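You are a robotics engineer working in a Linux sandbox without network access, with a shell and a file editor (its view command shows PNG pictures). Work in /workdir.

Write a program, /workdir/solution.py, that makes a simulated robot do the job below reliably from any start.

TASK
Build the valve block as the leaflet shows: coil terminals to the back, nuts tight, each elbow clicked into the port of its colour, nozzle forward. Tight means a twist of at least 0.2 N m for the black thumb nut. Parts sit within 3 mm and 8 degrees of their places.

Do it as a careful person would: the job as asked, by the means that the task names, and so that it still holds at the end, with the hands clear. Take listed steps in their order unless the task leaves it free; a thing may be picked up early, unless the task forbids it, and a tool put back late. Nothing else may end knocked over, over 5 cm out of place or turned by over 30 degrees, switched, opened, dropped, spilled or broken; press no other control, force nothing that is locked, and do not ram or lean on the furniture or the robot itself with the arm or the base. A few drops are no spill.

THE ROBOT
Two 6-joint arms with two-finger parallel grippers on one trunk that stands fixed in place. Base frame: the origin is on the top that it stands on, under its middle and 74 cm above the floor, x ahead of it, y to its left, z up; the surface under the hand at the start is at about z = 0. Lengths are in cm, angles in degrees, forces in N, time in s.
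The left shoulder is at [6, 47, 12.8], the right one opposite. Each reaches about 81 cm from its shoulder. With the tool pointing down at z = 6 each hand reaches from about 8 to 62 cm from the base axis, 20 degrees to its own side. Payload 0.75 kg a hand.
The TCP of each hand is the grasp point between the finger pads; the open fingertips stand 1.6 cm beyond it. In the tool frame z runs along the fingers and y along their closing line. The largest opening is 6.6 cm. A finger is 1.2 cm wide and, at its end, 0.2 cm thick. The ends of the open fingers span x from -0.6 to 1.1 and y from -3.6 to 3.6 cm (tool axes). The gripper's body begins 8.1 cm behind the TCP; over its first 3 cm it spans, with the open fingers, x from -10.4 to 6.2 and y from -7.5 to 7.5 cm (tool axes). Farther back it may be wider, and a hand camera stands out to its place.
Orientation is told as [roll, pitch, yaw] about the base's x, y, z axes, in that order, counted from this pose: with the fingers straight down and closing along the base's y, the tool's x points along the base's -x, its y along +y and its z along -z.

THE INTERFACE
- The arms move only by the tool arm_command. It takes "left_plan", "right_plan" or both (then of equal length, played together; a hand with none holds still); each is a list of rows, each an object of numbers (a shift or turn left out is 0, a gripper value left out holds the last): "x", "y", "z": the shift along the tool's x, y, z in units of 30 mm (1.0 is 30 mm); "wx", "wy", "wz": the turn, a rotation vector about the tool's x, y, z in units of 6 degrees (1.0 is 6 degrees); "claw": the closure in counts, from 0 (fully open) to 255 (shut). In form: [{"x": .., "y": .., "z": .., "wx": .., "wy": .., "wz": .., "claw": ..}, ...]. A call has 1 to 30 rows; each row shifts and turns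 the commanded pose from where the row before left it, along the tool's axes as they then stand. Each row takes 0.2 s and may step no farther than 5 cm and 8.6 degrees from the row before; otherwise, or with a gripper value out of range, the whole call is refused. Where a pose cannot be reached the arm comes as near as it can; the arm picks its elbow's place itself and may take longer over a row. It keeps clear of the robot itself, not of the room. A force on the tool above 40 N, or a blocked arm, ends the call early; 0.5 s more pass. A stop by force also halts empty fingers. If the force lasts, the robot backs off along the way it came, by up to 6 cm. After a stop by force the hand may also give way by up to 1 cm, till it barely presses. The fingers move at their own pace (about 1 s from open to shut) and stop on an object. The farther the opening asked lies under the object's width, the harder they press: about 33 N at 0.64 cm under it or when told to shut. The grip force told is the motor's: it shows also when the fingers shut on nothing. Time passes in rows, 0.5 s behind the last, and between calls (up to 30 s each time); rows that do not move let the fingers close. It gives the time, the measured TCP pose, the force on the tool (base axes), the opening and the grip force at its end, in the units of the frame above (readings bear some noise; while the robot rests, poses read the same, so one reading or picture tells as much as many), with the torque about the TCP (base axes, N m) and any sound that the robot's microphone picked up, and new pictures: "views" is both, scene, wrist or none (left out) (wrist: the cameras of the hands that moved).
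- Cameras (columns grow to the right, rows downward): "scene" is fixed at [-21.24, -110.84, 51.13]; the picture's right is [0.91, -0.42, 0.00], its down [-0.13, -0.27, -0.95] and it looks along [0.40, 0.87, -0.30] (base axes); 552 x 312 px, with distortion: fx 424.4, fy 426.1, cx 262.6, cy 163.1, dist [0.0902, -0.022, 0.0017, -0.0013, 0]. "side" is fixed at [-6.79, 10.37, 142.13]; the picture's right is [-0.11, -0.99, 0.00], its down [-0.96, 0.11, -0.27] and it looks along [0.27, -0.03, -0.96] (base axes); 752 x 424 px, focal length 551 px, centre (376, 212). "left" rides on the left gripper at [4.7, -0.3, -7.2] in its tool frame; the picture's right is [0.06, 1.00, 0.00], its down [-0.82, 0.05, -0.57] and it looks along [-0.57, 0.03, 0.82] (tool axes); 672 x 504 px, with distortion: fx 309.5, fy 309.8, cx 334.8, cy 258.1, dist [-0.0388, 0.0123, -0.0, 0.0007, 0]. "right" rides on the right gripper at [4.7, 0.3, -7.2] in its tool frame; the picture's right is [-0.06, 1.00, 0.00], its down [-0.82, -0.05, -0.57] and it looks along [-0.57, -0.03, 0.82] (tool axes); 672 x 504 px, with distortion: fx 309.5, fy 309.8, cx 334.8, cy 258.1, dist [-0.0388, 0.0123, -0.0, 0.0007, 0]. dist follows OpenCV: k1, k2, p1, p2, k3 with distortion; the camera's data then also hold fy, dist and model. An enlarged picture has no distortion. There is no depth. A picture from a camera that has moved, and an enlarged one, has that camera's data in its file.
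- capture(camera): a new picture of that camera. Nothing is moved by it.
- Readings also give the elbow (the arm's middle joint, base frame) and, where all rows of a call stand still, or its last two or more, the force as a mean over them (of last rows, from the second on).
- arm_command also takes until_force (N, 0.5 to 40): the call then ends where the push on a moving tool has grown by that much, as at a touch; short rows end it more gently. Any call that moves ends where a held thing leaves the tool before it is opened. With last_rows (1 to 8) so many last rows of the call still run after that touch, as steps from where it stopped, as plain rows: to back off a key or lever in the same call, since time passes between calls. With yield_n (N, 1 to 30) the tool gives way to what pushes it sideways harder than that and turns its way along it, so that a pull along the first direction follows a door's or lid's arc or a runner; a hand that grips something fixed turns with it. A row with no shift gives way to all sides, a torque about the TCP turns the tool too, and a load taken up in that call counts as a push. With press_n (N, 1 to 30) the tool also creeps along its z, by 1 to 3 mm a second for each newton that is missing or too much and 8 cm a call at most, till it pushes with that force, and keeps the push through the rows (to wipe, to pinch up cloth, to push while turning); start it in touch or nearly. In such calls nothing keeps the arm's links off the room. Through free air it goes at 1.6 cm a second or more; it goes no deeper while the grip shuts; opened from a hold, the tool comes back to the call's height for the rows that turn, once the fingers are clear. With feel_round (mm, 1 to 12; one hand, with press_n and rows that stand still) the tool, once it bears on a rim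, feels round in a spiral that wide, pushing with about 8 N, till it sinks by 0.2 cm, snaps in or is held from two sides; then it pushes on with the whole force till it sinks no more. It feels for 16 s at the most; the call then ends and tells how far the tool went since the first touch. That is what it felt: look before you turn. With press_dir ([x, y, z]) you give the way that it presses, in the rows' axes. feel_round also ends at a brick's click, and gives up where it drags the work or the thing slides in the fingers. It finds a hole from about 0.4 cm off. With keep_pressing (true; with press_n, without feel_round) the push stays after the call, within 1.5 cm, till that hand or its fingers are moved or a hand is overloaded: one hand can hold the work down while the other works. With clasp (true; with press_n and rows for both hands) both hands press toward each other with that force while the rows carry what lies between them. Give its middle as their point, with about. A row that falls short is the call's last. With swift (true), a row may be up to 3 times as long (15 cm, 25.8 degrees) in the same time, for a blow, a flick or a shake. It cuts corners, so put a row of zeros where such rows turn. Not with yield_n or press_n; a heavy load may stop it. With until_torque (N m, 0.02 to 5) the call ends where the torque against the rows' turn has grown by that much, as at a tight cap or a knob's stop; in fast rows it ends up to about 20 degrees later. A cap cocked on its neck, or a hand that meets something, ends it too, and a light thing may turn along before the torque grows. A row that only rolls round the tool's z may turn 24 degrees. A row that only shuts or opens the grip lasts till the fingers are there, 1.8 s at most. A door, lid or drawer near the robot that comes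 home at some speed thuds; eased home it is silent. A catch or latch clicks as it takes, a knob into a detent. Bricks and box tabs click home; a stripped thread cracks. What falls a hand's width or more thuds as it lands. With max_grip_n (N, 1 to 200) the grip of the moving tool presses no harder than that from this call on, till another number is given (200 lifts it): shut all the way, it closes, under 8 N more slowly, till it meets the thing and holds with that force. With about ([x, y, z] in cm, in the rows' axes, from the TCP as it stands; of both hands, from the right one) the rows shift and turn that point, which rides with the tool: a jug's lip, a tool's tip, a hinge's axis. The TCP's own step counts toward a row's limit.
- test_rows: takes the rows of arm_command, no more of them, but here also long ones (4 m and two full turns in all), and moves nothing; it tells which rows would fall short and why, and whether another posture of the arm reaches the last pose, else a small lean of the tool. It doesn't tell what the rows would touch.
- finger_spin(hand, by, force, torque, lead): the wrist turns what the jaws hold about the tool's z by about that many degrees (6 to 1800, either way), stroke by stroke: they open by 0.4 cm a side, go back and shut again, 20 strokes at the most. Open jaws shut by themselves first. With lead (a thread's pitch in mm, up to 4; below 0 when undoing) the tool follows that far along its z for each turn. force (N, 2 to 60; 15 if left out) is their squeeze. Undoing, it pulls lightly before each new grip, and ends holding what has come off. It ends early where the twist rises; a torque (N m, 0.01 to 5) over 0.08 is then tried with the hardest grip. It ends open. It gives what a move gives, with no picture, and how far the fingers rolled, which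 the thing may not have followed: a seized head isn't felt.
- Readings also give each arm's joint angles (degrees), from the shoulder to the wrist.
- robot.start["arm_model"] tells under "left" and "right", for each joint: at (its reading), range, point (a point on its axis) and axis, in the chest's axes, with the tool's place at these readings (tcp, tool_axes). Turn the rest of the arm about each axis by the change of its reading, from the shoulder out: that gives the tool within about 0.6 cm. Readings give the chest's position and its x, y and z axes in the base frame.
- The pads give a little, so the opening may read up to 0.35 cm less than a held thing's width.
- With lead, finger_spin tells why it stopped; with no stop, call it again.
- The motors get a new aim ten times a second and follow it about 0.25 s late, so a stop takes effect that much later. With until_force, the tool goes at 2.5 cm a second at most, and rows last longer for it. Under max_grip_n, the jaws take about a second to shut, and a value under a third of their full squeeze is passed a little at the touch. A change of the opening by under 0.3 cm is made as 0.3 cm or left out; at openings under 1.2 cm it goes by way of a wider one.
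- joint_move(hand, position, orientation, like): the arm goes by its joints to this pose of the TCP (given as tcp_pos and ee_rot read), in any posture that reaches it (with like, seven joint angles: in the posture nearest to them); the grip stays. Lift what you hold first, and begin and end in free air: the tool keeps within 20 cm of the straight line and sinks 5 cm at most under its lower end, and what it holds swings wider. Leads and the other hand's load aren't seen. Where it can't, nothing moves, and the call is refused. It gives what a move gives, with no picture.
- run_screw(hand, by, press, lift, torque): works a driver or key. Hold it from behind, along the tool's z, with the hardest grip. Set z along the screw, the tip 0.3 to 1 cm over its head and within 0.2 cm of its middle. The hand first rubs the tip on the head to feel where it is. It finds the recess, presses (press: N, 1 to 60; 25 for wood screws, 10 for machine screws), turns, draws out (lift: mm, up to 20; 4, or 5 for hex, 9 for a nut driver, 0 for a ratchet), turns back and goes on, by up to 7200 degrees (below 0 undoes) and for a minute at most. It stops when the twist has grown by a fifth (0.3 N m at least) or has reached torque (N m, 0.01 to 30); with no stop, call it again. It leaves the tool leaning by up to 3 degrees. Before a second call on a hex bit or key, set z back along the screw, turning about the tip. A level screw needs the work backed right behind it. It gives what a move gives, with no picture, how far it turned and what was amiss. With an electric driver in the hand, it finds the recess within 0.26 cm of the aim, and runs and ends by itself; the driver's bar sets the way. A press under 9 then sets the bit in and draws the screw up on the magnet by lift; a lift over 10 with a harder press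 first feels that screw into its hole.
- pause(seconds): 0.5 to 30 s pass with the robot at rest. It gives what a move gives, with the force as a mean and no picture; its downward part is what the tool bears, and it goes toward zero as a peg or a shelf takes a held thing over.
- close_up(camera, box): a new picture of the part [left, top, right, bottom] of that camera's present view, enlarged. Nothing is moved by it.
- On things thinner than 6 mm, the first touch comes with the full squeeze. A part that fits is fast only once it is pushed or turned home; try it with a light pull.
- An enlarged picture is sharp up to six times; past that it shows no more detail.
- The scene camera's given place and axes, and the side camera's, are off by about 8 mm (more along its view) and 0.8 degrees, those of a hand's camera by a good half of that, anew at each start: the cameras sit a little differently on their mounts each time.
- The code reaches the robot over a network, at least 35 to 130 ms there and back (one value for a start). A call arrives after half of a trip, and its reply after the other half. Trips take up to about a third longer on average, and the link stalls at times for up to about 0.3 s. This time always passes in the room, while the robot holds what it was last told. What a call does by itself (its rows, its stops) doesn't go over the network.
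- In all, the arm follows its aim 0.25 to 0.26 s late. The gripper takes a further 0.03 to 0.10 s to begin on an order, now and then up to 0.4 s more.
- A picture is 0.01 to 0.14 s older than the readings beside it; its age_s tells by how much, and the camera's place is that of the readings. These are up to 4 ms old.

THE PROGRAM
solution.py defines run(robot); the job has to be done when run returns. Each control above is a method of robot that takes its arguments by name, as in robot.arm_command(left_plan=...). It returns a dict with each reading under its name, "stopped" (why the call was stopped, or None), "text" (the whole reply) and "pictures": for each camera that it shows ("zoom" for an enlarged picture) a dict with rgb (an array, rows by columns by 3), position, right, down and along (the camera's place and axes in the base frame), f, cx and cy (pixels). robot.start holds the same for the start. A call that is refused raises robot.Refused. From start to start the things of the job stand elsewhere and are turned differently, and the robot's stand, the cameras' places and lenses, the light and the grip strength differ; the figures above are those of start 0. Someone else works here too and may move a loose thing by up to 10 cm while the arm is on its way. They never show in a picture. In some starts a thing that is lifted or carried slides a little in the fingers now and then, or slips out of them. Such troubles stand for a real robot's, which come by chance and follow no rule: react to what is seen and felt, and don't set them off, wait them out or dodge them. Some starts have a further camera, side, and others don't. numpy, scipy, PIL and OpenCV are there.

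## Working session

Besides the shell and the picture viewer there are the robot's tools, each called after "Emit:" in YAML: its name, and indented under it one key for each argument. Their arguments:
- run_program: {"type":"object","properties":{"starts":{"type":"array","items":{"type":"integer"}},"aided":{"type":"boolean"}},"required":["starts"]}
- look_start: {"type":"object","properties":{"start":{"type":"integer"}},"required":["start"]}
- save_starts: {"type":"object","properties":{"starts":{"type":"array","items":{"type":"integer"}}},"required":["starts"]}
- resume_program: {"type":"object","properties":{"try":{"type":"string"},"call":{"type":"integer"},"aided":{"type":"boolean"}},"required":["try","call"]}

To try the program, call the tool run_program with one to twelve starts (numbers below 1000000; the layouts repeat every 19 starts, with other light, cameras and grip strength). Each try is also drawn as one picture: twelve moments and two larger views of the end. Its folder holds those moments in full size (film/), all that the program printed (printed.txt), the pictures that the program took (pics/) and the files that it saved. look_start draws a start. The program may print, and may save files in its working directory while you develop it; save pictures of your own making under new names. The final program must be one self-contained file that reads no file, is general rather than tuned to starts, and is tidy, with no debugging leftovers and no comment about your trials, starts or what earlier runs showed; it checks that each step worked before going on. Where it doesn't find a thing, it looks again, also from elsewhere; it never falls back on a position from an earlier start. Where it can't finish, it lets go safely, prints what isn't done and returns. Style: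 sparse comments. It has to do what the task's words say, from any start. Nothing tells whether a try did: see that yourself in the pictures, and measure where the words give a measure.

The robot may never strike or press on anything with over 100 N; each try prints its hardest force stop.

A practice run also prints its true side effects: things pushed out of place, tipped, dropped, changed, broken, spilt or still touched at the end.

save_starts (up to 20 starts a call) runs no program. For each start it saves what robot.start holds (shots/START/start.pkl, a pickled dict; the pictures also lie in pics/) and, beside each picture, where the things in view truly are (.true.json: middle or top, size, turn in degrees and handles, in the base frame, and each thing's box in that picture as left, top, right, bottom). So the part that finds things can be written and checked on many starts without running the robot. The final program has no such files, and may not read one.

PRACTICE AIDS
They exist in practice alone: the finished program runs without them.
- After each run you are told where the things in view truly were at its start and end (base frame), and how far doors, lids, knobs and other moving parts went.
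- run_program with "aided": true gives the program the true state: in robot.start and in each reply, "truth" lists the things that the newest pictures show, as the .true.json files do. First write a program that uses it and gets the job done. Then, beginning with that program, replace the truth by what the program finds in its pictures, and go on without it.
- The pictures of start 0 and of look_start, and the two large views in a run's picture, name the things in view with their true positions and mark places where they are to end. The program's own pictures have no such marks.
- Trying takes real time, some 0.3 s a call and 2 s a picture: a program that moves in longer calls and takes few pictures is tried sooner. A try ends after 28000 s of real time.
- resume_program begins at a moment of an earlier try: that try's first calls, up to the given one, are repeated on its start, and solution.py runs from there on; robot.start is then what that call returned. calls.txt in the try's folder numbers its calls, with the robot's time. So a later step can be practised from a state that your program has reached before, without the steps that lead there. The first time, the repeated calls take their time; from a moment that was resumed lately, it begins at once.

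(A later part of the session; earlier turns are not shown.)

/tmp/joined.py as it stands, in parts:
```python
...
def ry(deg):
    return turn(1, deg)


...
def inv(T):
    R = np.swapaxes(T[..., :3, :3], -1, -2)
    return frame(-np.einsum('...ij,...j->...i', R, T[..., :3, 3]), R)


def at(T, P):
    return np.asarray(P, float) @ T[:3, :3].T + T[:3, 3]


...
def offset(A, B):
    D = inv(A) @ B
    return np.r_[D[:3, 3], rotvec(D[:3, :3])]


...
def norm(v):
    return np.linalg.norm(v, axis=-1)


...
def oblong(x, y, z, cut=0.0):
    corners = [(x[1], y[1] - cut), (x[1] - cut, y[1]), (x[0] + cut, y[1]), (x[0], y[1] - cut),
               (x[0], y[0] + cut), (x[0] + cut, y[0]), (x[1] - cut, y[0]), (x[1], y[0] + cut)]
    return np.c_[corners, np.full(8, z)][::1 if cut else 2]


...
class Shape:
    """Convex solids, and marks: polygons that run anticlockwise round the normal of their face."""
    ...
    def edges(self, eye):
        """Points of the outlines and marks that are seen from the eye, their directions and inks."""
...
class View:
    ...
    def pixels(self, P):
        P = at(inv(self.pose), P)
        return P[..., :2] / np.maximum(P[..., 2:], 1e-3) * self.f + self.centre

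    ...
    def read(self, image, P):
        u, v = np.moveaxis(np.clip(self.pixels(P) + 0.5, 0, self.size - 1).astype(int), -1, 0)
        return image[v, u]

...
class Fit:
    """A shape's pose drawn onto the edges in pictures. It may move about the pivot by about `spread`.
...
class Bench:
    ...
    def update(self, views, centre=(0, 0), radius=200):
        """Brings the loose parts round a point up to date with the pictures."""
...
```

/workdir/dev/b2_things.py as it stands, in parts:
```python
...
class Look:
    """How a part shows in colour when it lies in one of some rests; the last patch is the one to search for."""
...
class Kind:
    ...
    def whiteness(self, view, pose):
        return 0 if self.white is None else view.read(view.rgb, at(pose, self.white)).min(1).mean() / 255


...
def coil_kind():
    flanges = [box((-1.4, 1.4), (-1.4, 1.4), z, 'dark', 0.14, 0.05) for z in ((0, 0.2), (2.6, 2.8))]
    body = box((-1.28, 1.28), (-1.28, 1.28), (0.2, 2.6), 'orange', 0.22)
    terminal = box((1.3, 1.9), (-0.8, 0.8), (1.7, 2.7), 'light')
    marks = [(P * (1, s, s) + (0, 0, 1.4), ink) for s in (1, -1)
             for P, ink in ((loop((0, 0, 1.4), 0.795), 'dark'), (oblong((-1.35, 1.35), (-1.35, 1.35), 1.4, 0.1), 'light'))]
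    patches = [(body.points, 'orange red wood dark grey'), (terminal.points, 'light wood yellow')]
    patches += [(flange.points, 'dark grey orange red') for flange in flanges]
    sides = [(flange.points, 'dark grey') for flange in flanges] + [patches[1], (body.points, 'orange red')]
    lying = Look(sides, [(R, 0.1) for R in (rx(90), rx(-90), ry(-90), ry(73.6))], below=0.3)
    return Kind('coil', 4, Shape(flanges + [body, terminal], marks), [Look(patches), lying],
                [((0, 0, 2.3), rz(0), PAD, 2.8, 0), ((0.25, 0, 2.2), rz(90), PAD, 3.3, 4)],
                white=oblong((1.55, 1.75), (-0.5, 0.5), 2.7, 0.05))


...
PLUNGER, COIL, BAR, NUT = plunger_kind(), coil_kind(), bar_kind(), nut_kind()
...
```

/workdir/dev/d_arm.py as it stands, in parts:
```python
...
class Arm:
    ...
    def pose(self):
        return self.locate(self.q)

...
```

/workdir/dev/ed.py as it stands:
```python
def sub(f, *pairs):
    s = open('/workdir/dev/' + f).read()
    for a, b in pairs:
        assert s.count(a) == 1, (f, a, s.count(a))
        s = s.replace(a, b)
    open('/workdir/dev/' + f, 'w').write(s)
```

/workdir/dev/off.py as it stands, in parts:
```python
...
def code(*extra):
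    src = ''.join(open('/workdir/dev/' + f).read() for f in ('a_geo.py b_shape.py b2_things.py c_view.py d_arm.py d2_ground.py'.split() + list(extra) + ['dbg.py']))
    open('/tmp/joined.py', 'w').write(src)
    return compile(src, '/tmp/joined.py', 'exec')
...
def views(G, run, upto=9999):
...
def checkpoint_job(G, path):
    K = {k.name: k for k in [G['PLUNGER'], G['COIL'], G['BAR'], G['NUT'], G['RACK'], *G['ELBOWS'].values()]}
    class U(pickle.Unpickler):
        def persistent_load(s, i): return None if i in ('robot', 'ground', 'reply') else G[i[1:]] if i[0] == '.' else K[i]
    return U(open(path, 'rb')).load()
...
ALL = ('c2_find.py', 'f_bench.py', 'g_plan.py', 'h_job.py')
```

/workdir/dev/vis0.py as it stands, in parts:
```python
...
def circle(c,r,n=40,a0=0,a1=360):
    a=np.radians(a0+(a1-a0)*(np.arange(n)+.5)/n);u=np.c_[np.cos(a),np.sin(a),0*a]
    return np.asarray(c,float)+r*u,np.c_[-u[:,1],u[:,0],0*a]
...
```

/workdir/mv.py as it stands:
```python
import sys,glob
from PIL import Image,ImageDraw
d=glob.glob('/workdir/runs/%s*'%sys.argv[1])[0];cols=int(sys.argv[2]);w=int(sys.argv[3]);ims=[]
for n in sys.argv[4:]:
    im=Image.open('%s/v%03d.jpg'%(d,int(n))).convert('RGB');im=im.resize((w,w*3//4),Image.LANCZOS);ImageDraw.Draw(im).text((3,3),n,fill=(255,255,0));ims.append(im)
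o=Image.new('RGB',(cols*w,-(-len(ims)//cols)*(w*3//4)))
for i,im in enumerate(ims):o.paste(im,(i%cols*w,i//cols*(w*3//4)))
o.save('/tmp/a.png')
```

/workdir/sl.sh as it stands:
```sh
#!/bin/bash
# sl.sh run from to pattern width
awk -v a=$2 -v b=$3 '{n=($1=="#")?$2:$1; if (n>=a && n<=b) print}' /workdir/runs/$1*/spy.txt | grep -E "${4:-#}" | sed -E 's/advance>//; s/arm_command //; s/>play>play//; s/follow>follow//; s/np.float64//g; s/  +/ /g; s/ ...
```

```bash
cd /workdir; ./sl.sh 038_start16 345 700 'inspect|gone|TROUB|hover|check' 200; python3 mv.py 038_start16 3 560 299 303 $(grep -E '# [0-9]+ inspect' runs/038_start16/spy.txt | awk '$2>346{print $2}' | head -4)
```

```text
345 None build>fit_all>attempt>next_part>inspect>look>look close_up {'camera': 'left'} 
 # 345 inspect coil [46.56 33.14 1.4 ] 0.71/0.95/0.8 0.63/0.85/0.2 0.62/0.86/0.2 0.62/0.87/0.2 0.53/0.21/0.5 [ 0.02 0.08 -0. 0.06 -0.01 -5.3 0. ]
 # 348 hover 0.63 [-0.02 0.01 0. -0.31 -0.29 -0.06 -0. ]
 # 374 === checkpoint coil
413 None build>fit_all>attempt>next_part>inspect>view>use>park>travel>route test_rows {'right_plan': 9} every row is in reach
414 554.5 build>fit_all>attempt>next_part>inspect>view>use>park>travel> {'right_plan': 13} [24.3, -38.87, 27.47] [-4.1, 2.2, 2.3] [2.0, 1.8, 3.0] 6.59 
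415 None build>fit_all>attempt>next_part>inspect>view>travel>route test_rows {'left_plan': 9} every row is in reach
416 557.2 build>fit_all>attempt>next_part>inspect>view>travel> {'left_plan': 10} [28.48, 38.7, 10.46] [-0.8, 17.0, -19.4] [0.6, -0.7, 1.7] 6.54 
417 None build>fit_all>attempt>next_part>inspect>view>look>look capture {'camera': 'left'} 
418 None build>fit_all>attempt>next_part>inspect>look>look close_up {'camera': 'left'} 
 # 418 inspect coil [28.12 38.55 1.4 ] 0.58/0.44/0.2 0.58/0.36/0.2 0.57/0.34/0.2 0.57/0.31/0.3 0.52/0.47/0.2 [-0.15 0.02 -0.01 -0.13 -0.06 -1.49 0. ]
 # 422 hover 0.17 [-0.06 -0.21 -0.17 -0.34 -0.06 -8.07 0.04]
 # 422 TROUBLE the coil is not where it was
 # 422 === checkpoint coil
502 None build>fit_all>attempt>next_part>inspect>view>use>park>travel>route test_rows {'right_plan': 9} every row is in reach
503 670.8 build>fit_all>attempt>next_part>inspect>view>use>park>travel> {'right_plan': 13} [24.17, -38.72, 27.75] [-4.7, 2.5, 2.3] [2.0, 1.6, 2.6] 6.59 
504 None build>fit_all>attempt>next_part>inspect>view>travel>route test_rows {'left_plan': 9} every row is in reach
505 673.4 build>fit_all>attempt>next_part>inspect>view>travel> {'left_plan': 10} [29.06, 39.06, 10.88] [-0.8, 16.5, -19.1] [0.7, -1.0, 2.1] 6.54 
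506 None build>fit_all>attempt>next_part>inspect>view>look>look capture {'camera': 'left'} 
507 None build>fit_all>attempt>next_part>inspect>look>look close_up {'camera': 'left'} 
 # 507 inspect coil [28.34 38.55 1.4 ] 0.58/0.40/0.2 0.57/0.50/0.1 0.56/0.46/0.2 0.56/0.50/0.3 0.49/0.33/0.2 [-0.15 0.08 -0. 0.56 -0.11 -1.49 0. ]
 # 511 hover 0.2 [-0.11 -0.25 -0.14 -0.24 -0.11 -9.67 0.03]
 # 511 TROUBLE the coil is not where it was
 # 511 === checkpoint coil
591 None build>fit_all>attempt>next_part>inspect>view>use>park>travel>route test_rows {'right_plan': 9} every row is in reach
592 787.0 build>fit_all>attempt>next_part>inspect>view>use>park>travel> {'right_plan': 13} [24.05, -38.72, 27.54] [-3.9, 2.8, 2.3] [3.0, 1.6, 2.8] 6.59 
593 None build>fit_all>attempt>next_part>inspect>view>travel>route test_rows {'left_plan': 9} every row is in reach
594 789.6 build>fit_all>attempt>next_part>inspect>view>travel> {'left_plan': 10} [28.7, 38.78, 10.54] [-0.8, 17.1, -19.3] [-0.3, -0.2, 1.8] 6.54 
595 None build>fit_all>attempt>next_part>inspect>view>look>look capture {'camera': 'left'} 
596 None build>fit_all>attempt>next_part>inspect>look>look close_up {'camera': 'left'} 
 # 596 inspect coil [28.34 38.55 1.4 ] 0.58/0.36/0.2 0.57/0.43/0.1 0.57/0.45/0.3 0.57/0.43/0.2 0.51/0.43/0.2 [-0.2 0.02 -0.01 -0.12 -0.13 -1.46 0.01]
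 # 600 hover 0.19 [-0.09 -0.23 -0.19 -0.43 -0.08 -9.34 0.04]
 # 600 TROUBLE the coil is not where it was
 # 600 === checkpoint coil
 # 679 TROUBLE no coil is in sight
 # 679 === checkpoint coil
```

View /tmp/a.png

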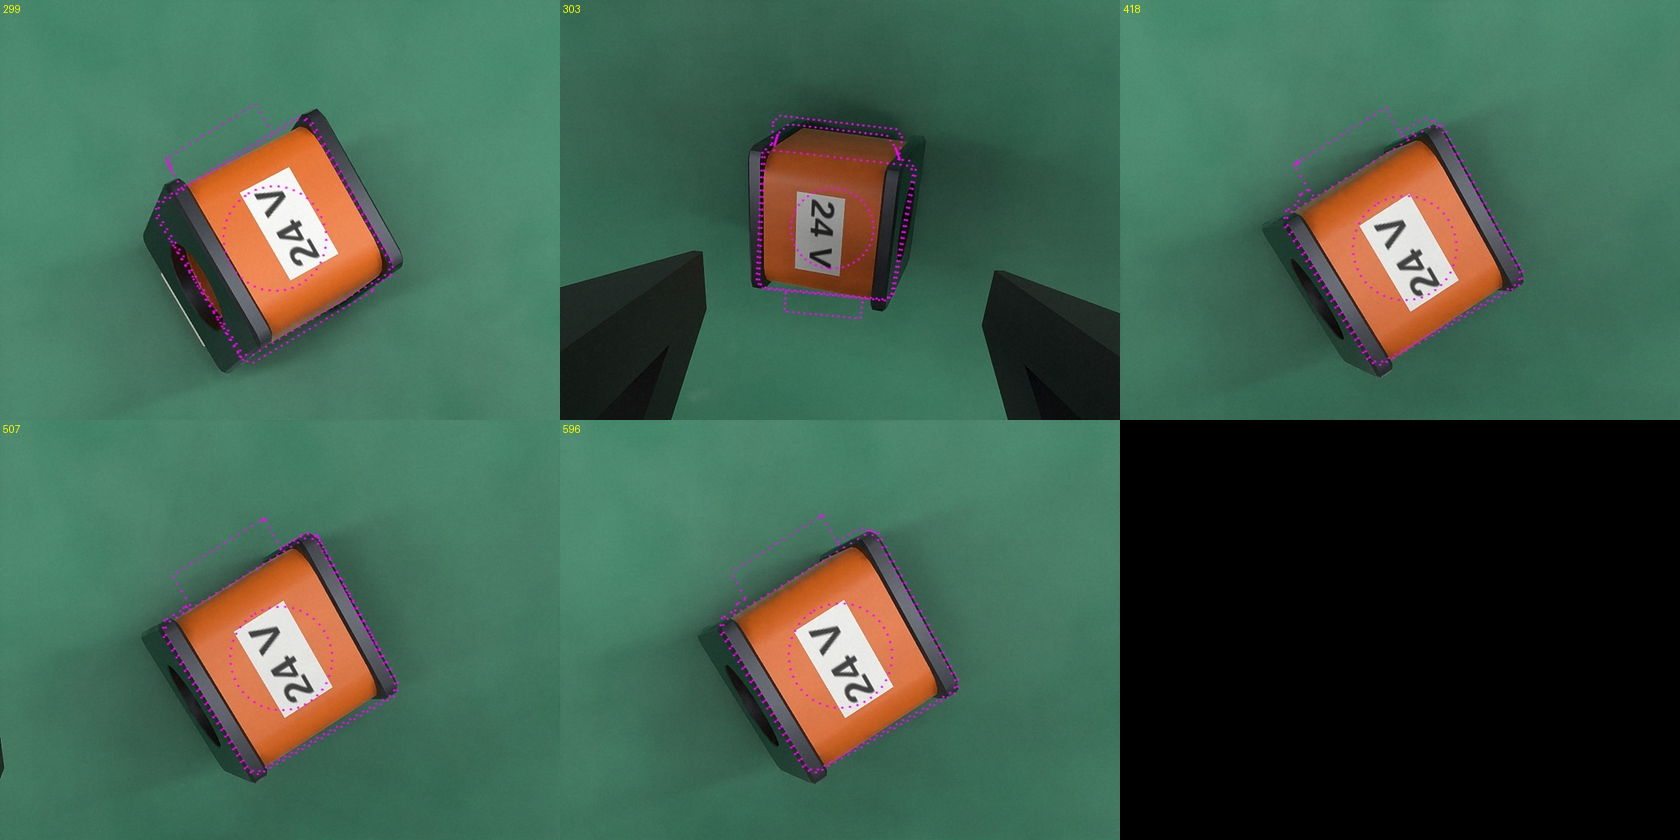

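```bash
cd /workdir; ./sl.sh 038_start17 560 1400 'TROUB|gone|STUCK|check|pick|put|inspect|left|INSERT|slid|push' 200 | grep '#' | head -90
```

```text
 # 560 left 0.39 -0.0 [-0. 0. -0. -0.46 0.93 0.93 0. ] [(0.39), (0.13)]
 # 560 === checkpoint red elbow
 # 564 inspect red elbow [ 26.74 -14.8 0.8 ] 0.84/0.96/0.0 0.79/0.25/0.0 0.64/0.95/0.0 0.63/0.44/0.0 0.58/0.26/0.0 [-0.11 0.04 0.01 0.08 0.11 -3.92 -0.01]
 # 566 pick right cost 30.94 tilt 0.13 width 3.2 5.0 True True
 # 575 put stop [ 40.18 -28.82 0.8 ] 0.0 4
 # 580 left 0.9 0.06 [-0.05 0.11 0.06 -0.13 0.52 -0.31 -0. ] [(0.9)]
 # 580 === checkpoint red elbow
 # 582 pick right cost 25.36 tilt 40.0 width 3.2 5.0 True True
 # 591 put stop [ 40.18 -28.82 0.8 ] 0.0 4
 # 596 left 0.95 -0.07 [ 0.12 -0.01 -0.07 0.45 -0.34 0.68 -0.01] [(0.95)]
 # 596 === checkpoint red elbow
 # 598 pick right cost 25.36 tilt 40.0 width 3.2 5.0 True True
 # 607 put stop [ 40.18 -28.82 0.8 ] 0.0 4
 # 612 left 0.93 -0.04 [ 0.01 0.07 -0.04 0.37 0.1 0.89 -0. ] [(0.93)]
 # 612 === checkpoint red elbow
 # 614 pick right cost 25.36 tilt 40.0 width 3.2 5.0 True True
 # 623 put stop [ 40.18 -28.82 0.8 ] 0.0 4
 # 628 left 0.93 -0.05 [ 0.03 0.07 -0.05 0.37 -0.14 1.05 -0.01] [(0.93)]
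 # 628 === checkpoint red elbow
 # 672 inspect red elbow [ 40.14 -27.96 0.8 ] 0.84/0.91/0.0 0.80/0.26/0.0 0.65/0.93/0.0 0.62/0.33/0.0 0.60/0.31/0.0 [-0.08 0.05 0. 0.15 0.19 1.07 -0. ]
 # 674 pick right cost 25.41 tilt 40.09 width 3.2 4.2 True True
 # 683 put stop [ 40.18 -28.82 0.8 ] 0.0 4
 # 688 left 0.93 -0.06 [ 0.09 0.02 -0.06 0.35 0.11 1.21 -0.01] [(0.93)]
 # 688 === checkpoint red elbow
 # 772 inspect red elbow [ 40.14 -27.96 0.8 ] 0.86/0.97/0.0 0.82/0.25/0.0 0.64/0.94/0.0 0.62/0.33/0.0 0.61/0.33/0.0 [-0.05 -0.01 0.01 0.16 0.14 1.25 -0. ]
 # 774 pick right cost 25.37 tilt 40.04 width 3.2 4.2 True True
 # 783 put stop [ 40.18 -28.82 0.8 ] 0.0 4
 # 788 left 0.95 0.04 [ 0.02 -0.08 0.04 0.42 -0.25 0.49 0. ] [(0.95)]
 # 788 === checkpoint yellow elbow
 # 792 inspect yellow elbow [ 46.32 -19.86 0.8 ] 0.90/0.96/0.0 0.87/0.31/0.0 0.66/0.86/0.0 0.63/0.64/0.0 0.62/0.40/0.0 [ 0.03 0.09 0.01 -0.19 0.19 1.47 -0.01]
 # 795 pick right cost 20.27 tilt 19.74 width 3.3 4.3 True True
 # 805 put stop [ 17.38 -30.57 0.8 ] 0.0 4
 # 810 left 0.96 0.11 [ 0.2 -0.07 0.11 -0.18 0.28 0.07 -0. ] [(0.96)]
 # 810 === checkpoint yellow elbow
 # 812 pick right cost 12.05 tilt 40.0 width 3.2 4.6 True True
 # 823 put stop [ 18.57 -30.62 0.8 ] 0.0 4
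 # 828 left 0.95 0.24 [ 0.03 -0.18 0.24 0.15 -0.04 -0.2 0.01] [(0.95)]
 # 828 === checkpoint yellow elbow
 # 830 pick right cost 11.9 tilt 40.0 width 3.2 5.0 True True
 # 841 put stop [ 32.16 -29.02 1.92] 1.3 2
 # 851 INSERTED 0: -0.3 0.2 -0.23 0.4 F0; 0: 0.3 -0.5 -0.32 -1.4 F2; 0: 0.1 -1.0 -0.36 -3.4 F1; 0: 0.8 -1.1 -0.07 -4.9 F-0; 0: 0.2 0.1 0.10 -10.0 F1; 0: -0.1 0.2 0.31 -13.5 F4; -0.05
 # 855 left 0.71 -0.06 [-0.01 -0.01 -0.06 0.37 0.29 -0.7 -0. ] [(0.71)]
 # 855 === checkpoint yellow elbow
 # 858 pick right cost 1.3 tilt 5.0 width 1.6 3.4 True True
 # 868 put final [23.36 7.06 3. ] 1.4 0.0
 # 878 INSERTED 0: 0.8 1.9 0.00 -1.0 F3; 0: 0.3 0.4 0.14 -2.9 F1; 0: 0.1 0.5 0.14 -4.2 F3; 0: 0.0 0.1 0.20 -9.9 F1; 0: 0.4 0.2 0.13 -12.9 F12; 0.11
 # 879 push 14 [ 1.4 1.1 12.2] [23.53 7.15 5.07]
 # 880 push 20 [-1.9 -3.8 14.9] [23.53 7.14 5.06]
 # 881 push 25 [ 1.8 6.7 23.9] [23.51 7.11 4.95]
 # 884 === checkpoint green elbow
 # 888 inspect green elbow [ 24.91 -28.33 0.8 ] 0.83/0.20/0.0 0.83/0.91/0.0 0.63/0.89/0.0 0.61/0.35/0.0 0.60/0.64/0.0 [ 0.01 0.02 0.01 -0.15 0.1 4.45 -0. ]
 # 890 pick right cost 11.67 tilt 40.11 width 3.2 4.2 True True
 # 900 put stop [ 32.16 -29.02 1.92] 1.3 2
 # 909 INSERTED 0: -0.7 -0.0 0.30 0.1 F3; 0: 0.2 -0.4 -0.01 -1.5 F3; 0: 0.2 -0.6 -0.17 -4.3 F1; 0: 0.0 -0.1 -0.13 -8.2 F1; 0: 0.2 0.1 -0.01 -12.9 F1; 0.01
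 # 913 left 0.52 -0.08 [-0.05 -0.03 -0.08 -0.13 0.24 -1.5 0. ] [(0.52)]
 # 913 === checkpoint green elbow
 # 916 pick right cost 0.89 tilt 0.0 width 1.6 3.4 True True
 # 926 put final [23.35 3.06 3. ] 1.4 0.0
 # 934 INSERTED 0: -0.2 0.8 -0.14 0.3 F-1; 0: -0.9 0.4 0.00 -4.1 F-1; 0: -0.2 -0.1 0.15 -8.9 F0; 0: -0.1 -0.0 0.26 -11.2 F8; 0.28
 # 935 push 14 [ 1.1 0.7 13. ] [23.38 3.04 5.15]
 # 936 push 20 [-1.9 -3.6 16.2] [23.35 3.05 5.1 ]
 # 937 push 25 [ 2.6 8.2 23.1] [23.36 3.05 5.03]
 # 938 push 29 [-0.8 -1.3 25.1] [23.36 3.04 5.01]
 # 939 push 32 [ 1.2 3.5 33.4] [23.39 3.05 4.92]
 # 942 === checkpoint blue elbow
 # 946 inspect blue elbow [ 31.67 -20.2 1.6 ] 0.78/0.39/0.0 0.77/0.93/0.0 0.76/0.49/0.0 0.69/0.25/0.0 0.69/0.28/0.0 [ 0.16 0.04 0. 0.12 0.05 -0.21 -0. ]
 # 948 pick right cost 1.3 tilt 4.95 width 1.6 3.4 True True
 # 956 put final [23.34 -0.94 3. ] 1.4 0.0
 # 964 INSERTED 0: 0.1 0.4 -0.07 -0.3 F0; 0: -0.3 0.0 -0.03 -4.1 F0; 0: 0.0 0.1 0.02 -12.5 F1; 0.15
 # 965 push 14 [ 0.3 1.4 14.1] [23.63 -0.96 5.28]
 # 966 push 20 [ 0.3 0.9 16.6] [23.62 -0.97 5.27]
 # 967 push 25 [-0.4 3.2 23.5] [23.62 -0.99 5.25]
 # 968 push 29 [ 1.3 4.3 31.9] [23.61 -0.93 5.16]
 # 971 === checkpoint red elbow
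 # 1051 TROUBLE no red elbow is in sight
 # 1051 === checkpoint red elbow
 # 1131 TROUBLE no red elbow is in sight
 # 1131 === checkpoint red elbow
 # 1215 inspect red elbow [ 39.94 -28.03 0.8 ] 0.86/0.91/0.0 0.84/0.28/0.0 0.66/0.94/0.0 0.63/0.32/0.0 0.61/0.34/0.0 [ 0.09 -0.02 0.01 0.16 0.21 0.45 -0. ]
 # 1215 TROUBLE no grasp brings the red elbow to its seat
 # 1215 === checkpoint red elbow
 # 1295 TROUBLE no red elbow is in sight
 # 1295 === checkpoint red elbow
 # 1375 TROUBLE no red elbow is in sight
 # 1375 TROUBLE gave up on the red elbow: no red elbow is in sight
```

```bash
cd /workdir; ./sl.sh 038_start17 580 596 '.' 200 | grep -vE 'look'; ./sl.sh 038_start17 812 826 '#' 200; cat dev/t33.py
```

```text
 # 580 left 0.9 0.06 [-0.05 0.11 0.06 -0.13 0.52 -0.31 -0. ] [(0.9)]
 # 580 === checkpoint red elbow
581 None build>fit_all>attempt>pick>travel>route test_rows {'right_plan': 10} every row is in reach
582 931.0 build>fit_all>attempt>pick>travel> {'right_plan': 16} [43.41, -25.73, 3.7] [1.7, 38.7, 28.9] [0.8, 0.2, 1.2] 4.99 
 # 582 pick right cost 25.36 tilt 40.0 width 3.2 5.0 True True
 # 583 hover 0.91 [-0.08 0.13 0. 0.24 -0.05 -0.18 -0. ]
584 932.5 build>fit_all>attempt>pick>move> {'right_plan': 3} [42.39, -26.33, 2.21] [2.1, 39.5, 28.5] [7.6, 4.2, -2.1] 4.99 
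585 933.5 build>fit_all>attempt>pick>settle {'right_plan': 2} [42.54, -26.44, 2.62] [1.5, 39.1, 28.3] [4.8, 2.7, -1.9] 4.99 
586 935.1 build>fit_all>attempt>pick>move> {'right_plan': 5} [41.7, -26.89, 1.38] [2.4, 38.3, 28.7] [7.9, 3.6, -0.7] 4.99 
587 936.4 build>fit_all>attempt>pick>grip {'right_plan': 1} [41.65, -26.92, 1.43] [2.4, 38.5, 28.7] [3.0, 1.8, -0.1] 3.1 
 # 587 gripped [-0.05 -0.04 -0.12 0.01 -0.57 -0.4 ] 3.1 3.2 [ 3. 1.8 -0.1]
588 937.8 build>fit_all>attempt>move> {'right_plan': 4} [41.74, -27.04, 4.44] [2.4, 38.5, 29.1] [-1.0, 0.2, -3.6] 3.1 
 # 589 in hand 0.78 [-0.05 -0.01 0.01 -0.18 2.9 0.85 0. ]
590 None build>fit_all>attempt>put>travel>route test_rows {'right_plan': 10} every row is in reach
591 940.5 build>fit_all>attempt>put>travel> {'right_plan': 8} [41.73, -26.72, 3.35] [2.4, 34.8, 29.2] [1.5, 0.8, 1.6] 3.1 
 # 591 put stop [ 40.18 -28.82 0.8 ] 0.0 4
 # 592 in hand 0.83 [ 0. -0. 0.01 0.15 0.4 0.26 0. ]
593 942.2 build>fit_all>attempt>put>move> {'right_plan': 4} [41.75, -26.98, 1.54] [2.5, 34.8, 29.4] [0.6, 1.2, 1.4] 3.1 
594 943.5 build>fit_all>attempt>put>release>grip {'right_plan': 1} [41.7, -27.04, 1.44] [2.6, 35.0, 29.4] [-0.3, 0.8, 3.3] 3.58 
595 945.1 build>fit_all>attempt>put>release>move> {'right_plan': 5} [43.18, -26.06, 3.85] [2.9, 35.3, 30.1] [-7.4, -4.5, 0.9] 3.58 
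 # 596 left 0.95 -0.07 [ 0.12 -0.01 -0.07 0.45 -0.34 0.68 -0.01] [(0.95)]
 # 596 === checkpoint red elbow
 # 812 pick right cost 12.05 tilt 40.0 width 3.2 4.6 True True
 # 813 hover 0.96 [ 0.2 -0.01 0.02 -0.01 -0.07 0.11 -0.01]
 # 819 gripped [ 0.01 0.05 -0.14 -0.04 0.22 -0.1 ] 3.07 3.2 [ 0.4 -2.1 3.9]
 # 821 in hand 0.77 [-0.02 -0.01 -0.05 -0.3 3.91 0.46 -0. ]
 # 823 put stop [ 18.57 -30.62 0.8 ] 0.0 4
 # 824 in hand 0.98 [ 0.01 0.01 -0.07 0.33 -4.02 -0.29 -0.01]
from off import *
exec(code(*ALL))
job=checkpoint_job(globals(),'/workdir/runs/037_start12/cp393.pkl');b=job.bench
th=[t for t in b.loose if t.kind is BAR][0];print(th.pose.round(2),b.fixed[-1][0].round(2),b.block[:3,3])
print([(t['name'],t['centre'],t['size'],t.get('yaw')) for t in truth(12) if 'leaf' in t['name']])
p=Plan(job.arms,b,th);print(p.cost,len(list(p.shifts())),len(p.choices),len(p.firm))
t=p.costs([Place(th.pose,rough=True)],p.choices)
for a,_,tw,g in np.argwhere(np.isfinite(t))[:30]: print(a,g,p.choices[g].firm,t[a,0,tw,g].round(1),(th.pose@p.choices[g].hand)[:3,2].round(2),(th.pose@p.choices[g].hand)[:3,3].round(1))
print([(offset(th.pose,pl.pose).round().tolist(),v.round(1)) for pl,v in zip(p.places,p.values) if pl.rough])
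from PIL import Image
H=p.ground.maps[0];im=np.uint8(np.clip(H*12,0,255));im[H>0]=np.maximum(im[H>0],50)
c=Ground.cells(at(th.pose,along(BAR.points,.2)[0]));im[c[:,0],c[:,1]]=255
V=views(globals(),'037_start12',393)
o=Image.new('RGB',(1400,560));o.paste(Image.fromarray(im[::-1,::-1][50:610,250:950]),(0,0));o.paste(Image.fromarray(V[max(k for k in V if k<393)].raw),(700,0));o.save('/tmp/a.png')
```

```bash
cd /workdir/dev; cat > /tmp/e.py <<'EOF'
from ed import sub
sub('b2_things.py',
("""    patches = [(body.points, 'orange red wood dark grey'), (terminal.points, 'light wood yellow')]
    patches += [(flange.points, 'dark grey orange red') for flange in flanges]
    sides = [(flange.points, 'dark grey') for flange in flanges] + [patches[1], (body.points, 'orange red')]
""","""    label = oblong((-1.9, -0.9), (-0.75, 0.75), 1.29) @ ry(-90).T * (1, 1, -1)
    patches = [(body.points, 'orange red wood dark grey'), (terminal.points, 'light wood yellow')]
    patches += [(flange.points, 'dark grey orange red') for flange in flanges]
    sides = [(flange.points, 'dark grey') for flange in flanges]
    sides += [patches[1], (label, 'light grey wood'), (body.points, 'orange red')]
"""))
sub('b2_things.py',("    label = oblong((-1.9, -0.9), (-0.75, 0.75), 1.29) @ ry(-90).T * (1, 1, -1)\n","    label = oblong((0.9, 1.9), (-0.75, 0.75), 1.29) @ ry(-90).T\n"),
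("Shape(flanges + [body, terminal], marks), [Look(patches), lying]","Shape(flanges + [body, terminal], marks + [(label, 'light')]), [Look(patches), lying]"))
EOF
python3 /tmp/e.py 2>&1 || PYTHONPATH=. python3 /tmp/e.py; cat > t34.py <<'EOF'
from off import *
exec(code(*ALL))
print(COIL.shape.marks[-1][0].round(2))
job=checkpoint_job(globals(),'/workdir/runs/038_start16/cp374.pkl');b=job.bench
V=views(globals(),'038_start16',600)
from PIL import Image
o=Image.new('RGB',(1344,1008))
for j,n in enumerate((298,417,506,595)):
    v,z=V[n],V[n+1]
    b.loose=[];b.update([v],np.array([28.2,38.5,1.4]),8)
    th=b.loose[0];tried=[]
    for s,g in th.guesses:
        if len(tried)<9 and all(norm(offset(g,o_)[3:])>40 for _,o_ in tried): tried.append((s,g))
    F=[(s,Fit([z],COIL.shape,g,[0.5,0.5,0.1,0.3,0.3,10],0.4)) for s,g in tried]
    print(n,len(b.loose),' '.join('%.2f/%.2f/%.1f(%.1f)'%(s,f.score,COIL.whiteness(z,f.pose),f.pose[2,0]) for s,f in F))
    f=max(F,key=lambda p:2*p[0]+p[1].score+COIL.whiteness(z,p[1].pose))[1]
    im=z.raw.copy();P=at(f.pose,COIL.shape.edges(at(inv(f.pose),z.eye))[0])
    for u in z.pixels(P): cv2.circle(im,tuple(np.round(u).astype(int).tolist()),1,(255,0,255),-1)
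    o.paste(Image.fromarray(im).resize((672,504)),(672*(j%2),504*(j//2)))
o.resize((1008,756)).save('/tmp/a.png')
EOF
python3 t34.py
```

```text
Traceback (most recent call last):
  File "/tmp/e.py", line 1, in <module>
    from ed import sub
ModuleNotFoundError: No module named 'ed'
[[-1.29  0.75  1.9 ]
 [-1.29  0.75  0.9 ]
 [-1.29 -0.75  0.9 ]
 [-1.29 -0.75  1.9 ]]
298 1 0.54/0.38/0.1(-0.0) 0.52/0.27/0.2(-0.0) 0.52/0.24/0.3(-1.0) 0.52/0.27/0.3(0.0) 0.51/0.51/0.2(-1.0) 0.51/0.27/0.3(0.0) 0.49/0.11/0.2(0.0) 0.48/0.14/0.2(0.0) 0.48/0.09/0.2(-0.0)
417 1 0.60/0.58/0.1(-1.0) 0.58/0.44/0.2(-0.0) 0.58/0.36/0.2(0.0) 0.57/0.34/0.2(-0.0) 0.57/0.31/0.3(-0.0) 0.56/0.20/0.3(-1.0) 0.52/0.40/0.2(0.0) 0.52/0.37/0.2(0.0) 0.51/0.10/0.2(-0.0)
506 1 0.62/0.62/0.1(-1.0) 0.58/0.40/0.2(0.0) 0.57/0.50/0.1(-0.0) 0.56/0.46/0.2(0.0) 0.56/0.50/0.3(-0.0) 0.49/0.35/0.2(-0.0) 0.49/0.45/0.2(0.0) 0.49/0.11/0.2(0.0) 0.49/0.32/0.3(-0.0)
595 1 0.61/0.60/0.1(-1.0) 0.58/0.36/0.2(0.0) 0.57/0.43/0.1(0.0) 0.57/0.45/0.3(-0.0) 0.57/0.43/0.2(-0.0) 0.54/0.20/0.3(-1.0) 0.49/0.11/0.2(0.0) 0.49/0.10/0.2(0.0) 0.49/0.37/0.2(0.0)
```

View /tmp/a.png

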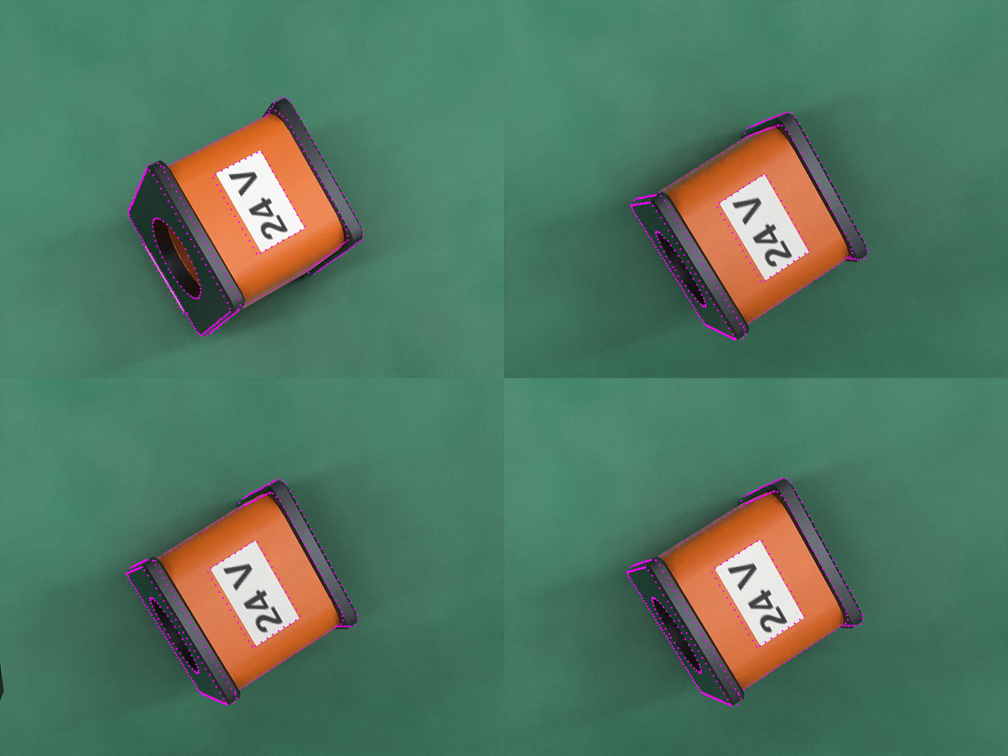

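```bash
cd /workdir/dev; cat >> t34.py <<'EOF'
    L=at(f.pose,[(-1.29,0,zz) for zz in np.arange(0.5,2.3,0.02)]); w=z.read(z.rgb,at(f.pose,[(-1.29,0.68,zz) for zz in np.arange(0.5,2.3,0.02)]))[:,2]>150; print(np.arange(0.5,2.3,0.02)[w][[0,-1]])
    w=z.read(z.rgb,at(f.pose,[(-1.29,y,0.95) for y in np.arange(-1,1,0.02)]))[:,2]>150; print(np.arange(-1,1,0.02)[w][[0,-1]])
EOF
sed -i '/^o.resize/d' t34.py; python3 t34.py | grep -v '/' | tail -8
```

```text
[0.92 1.8 ]
[-0.76  0.74]
[0.94 1.82]
[-0.74  0.76]
[0.94 1.82]
[-0.74  0.76]
[0.94 1.82]
[-0.74  0.74]
```

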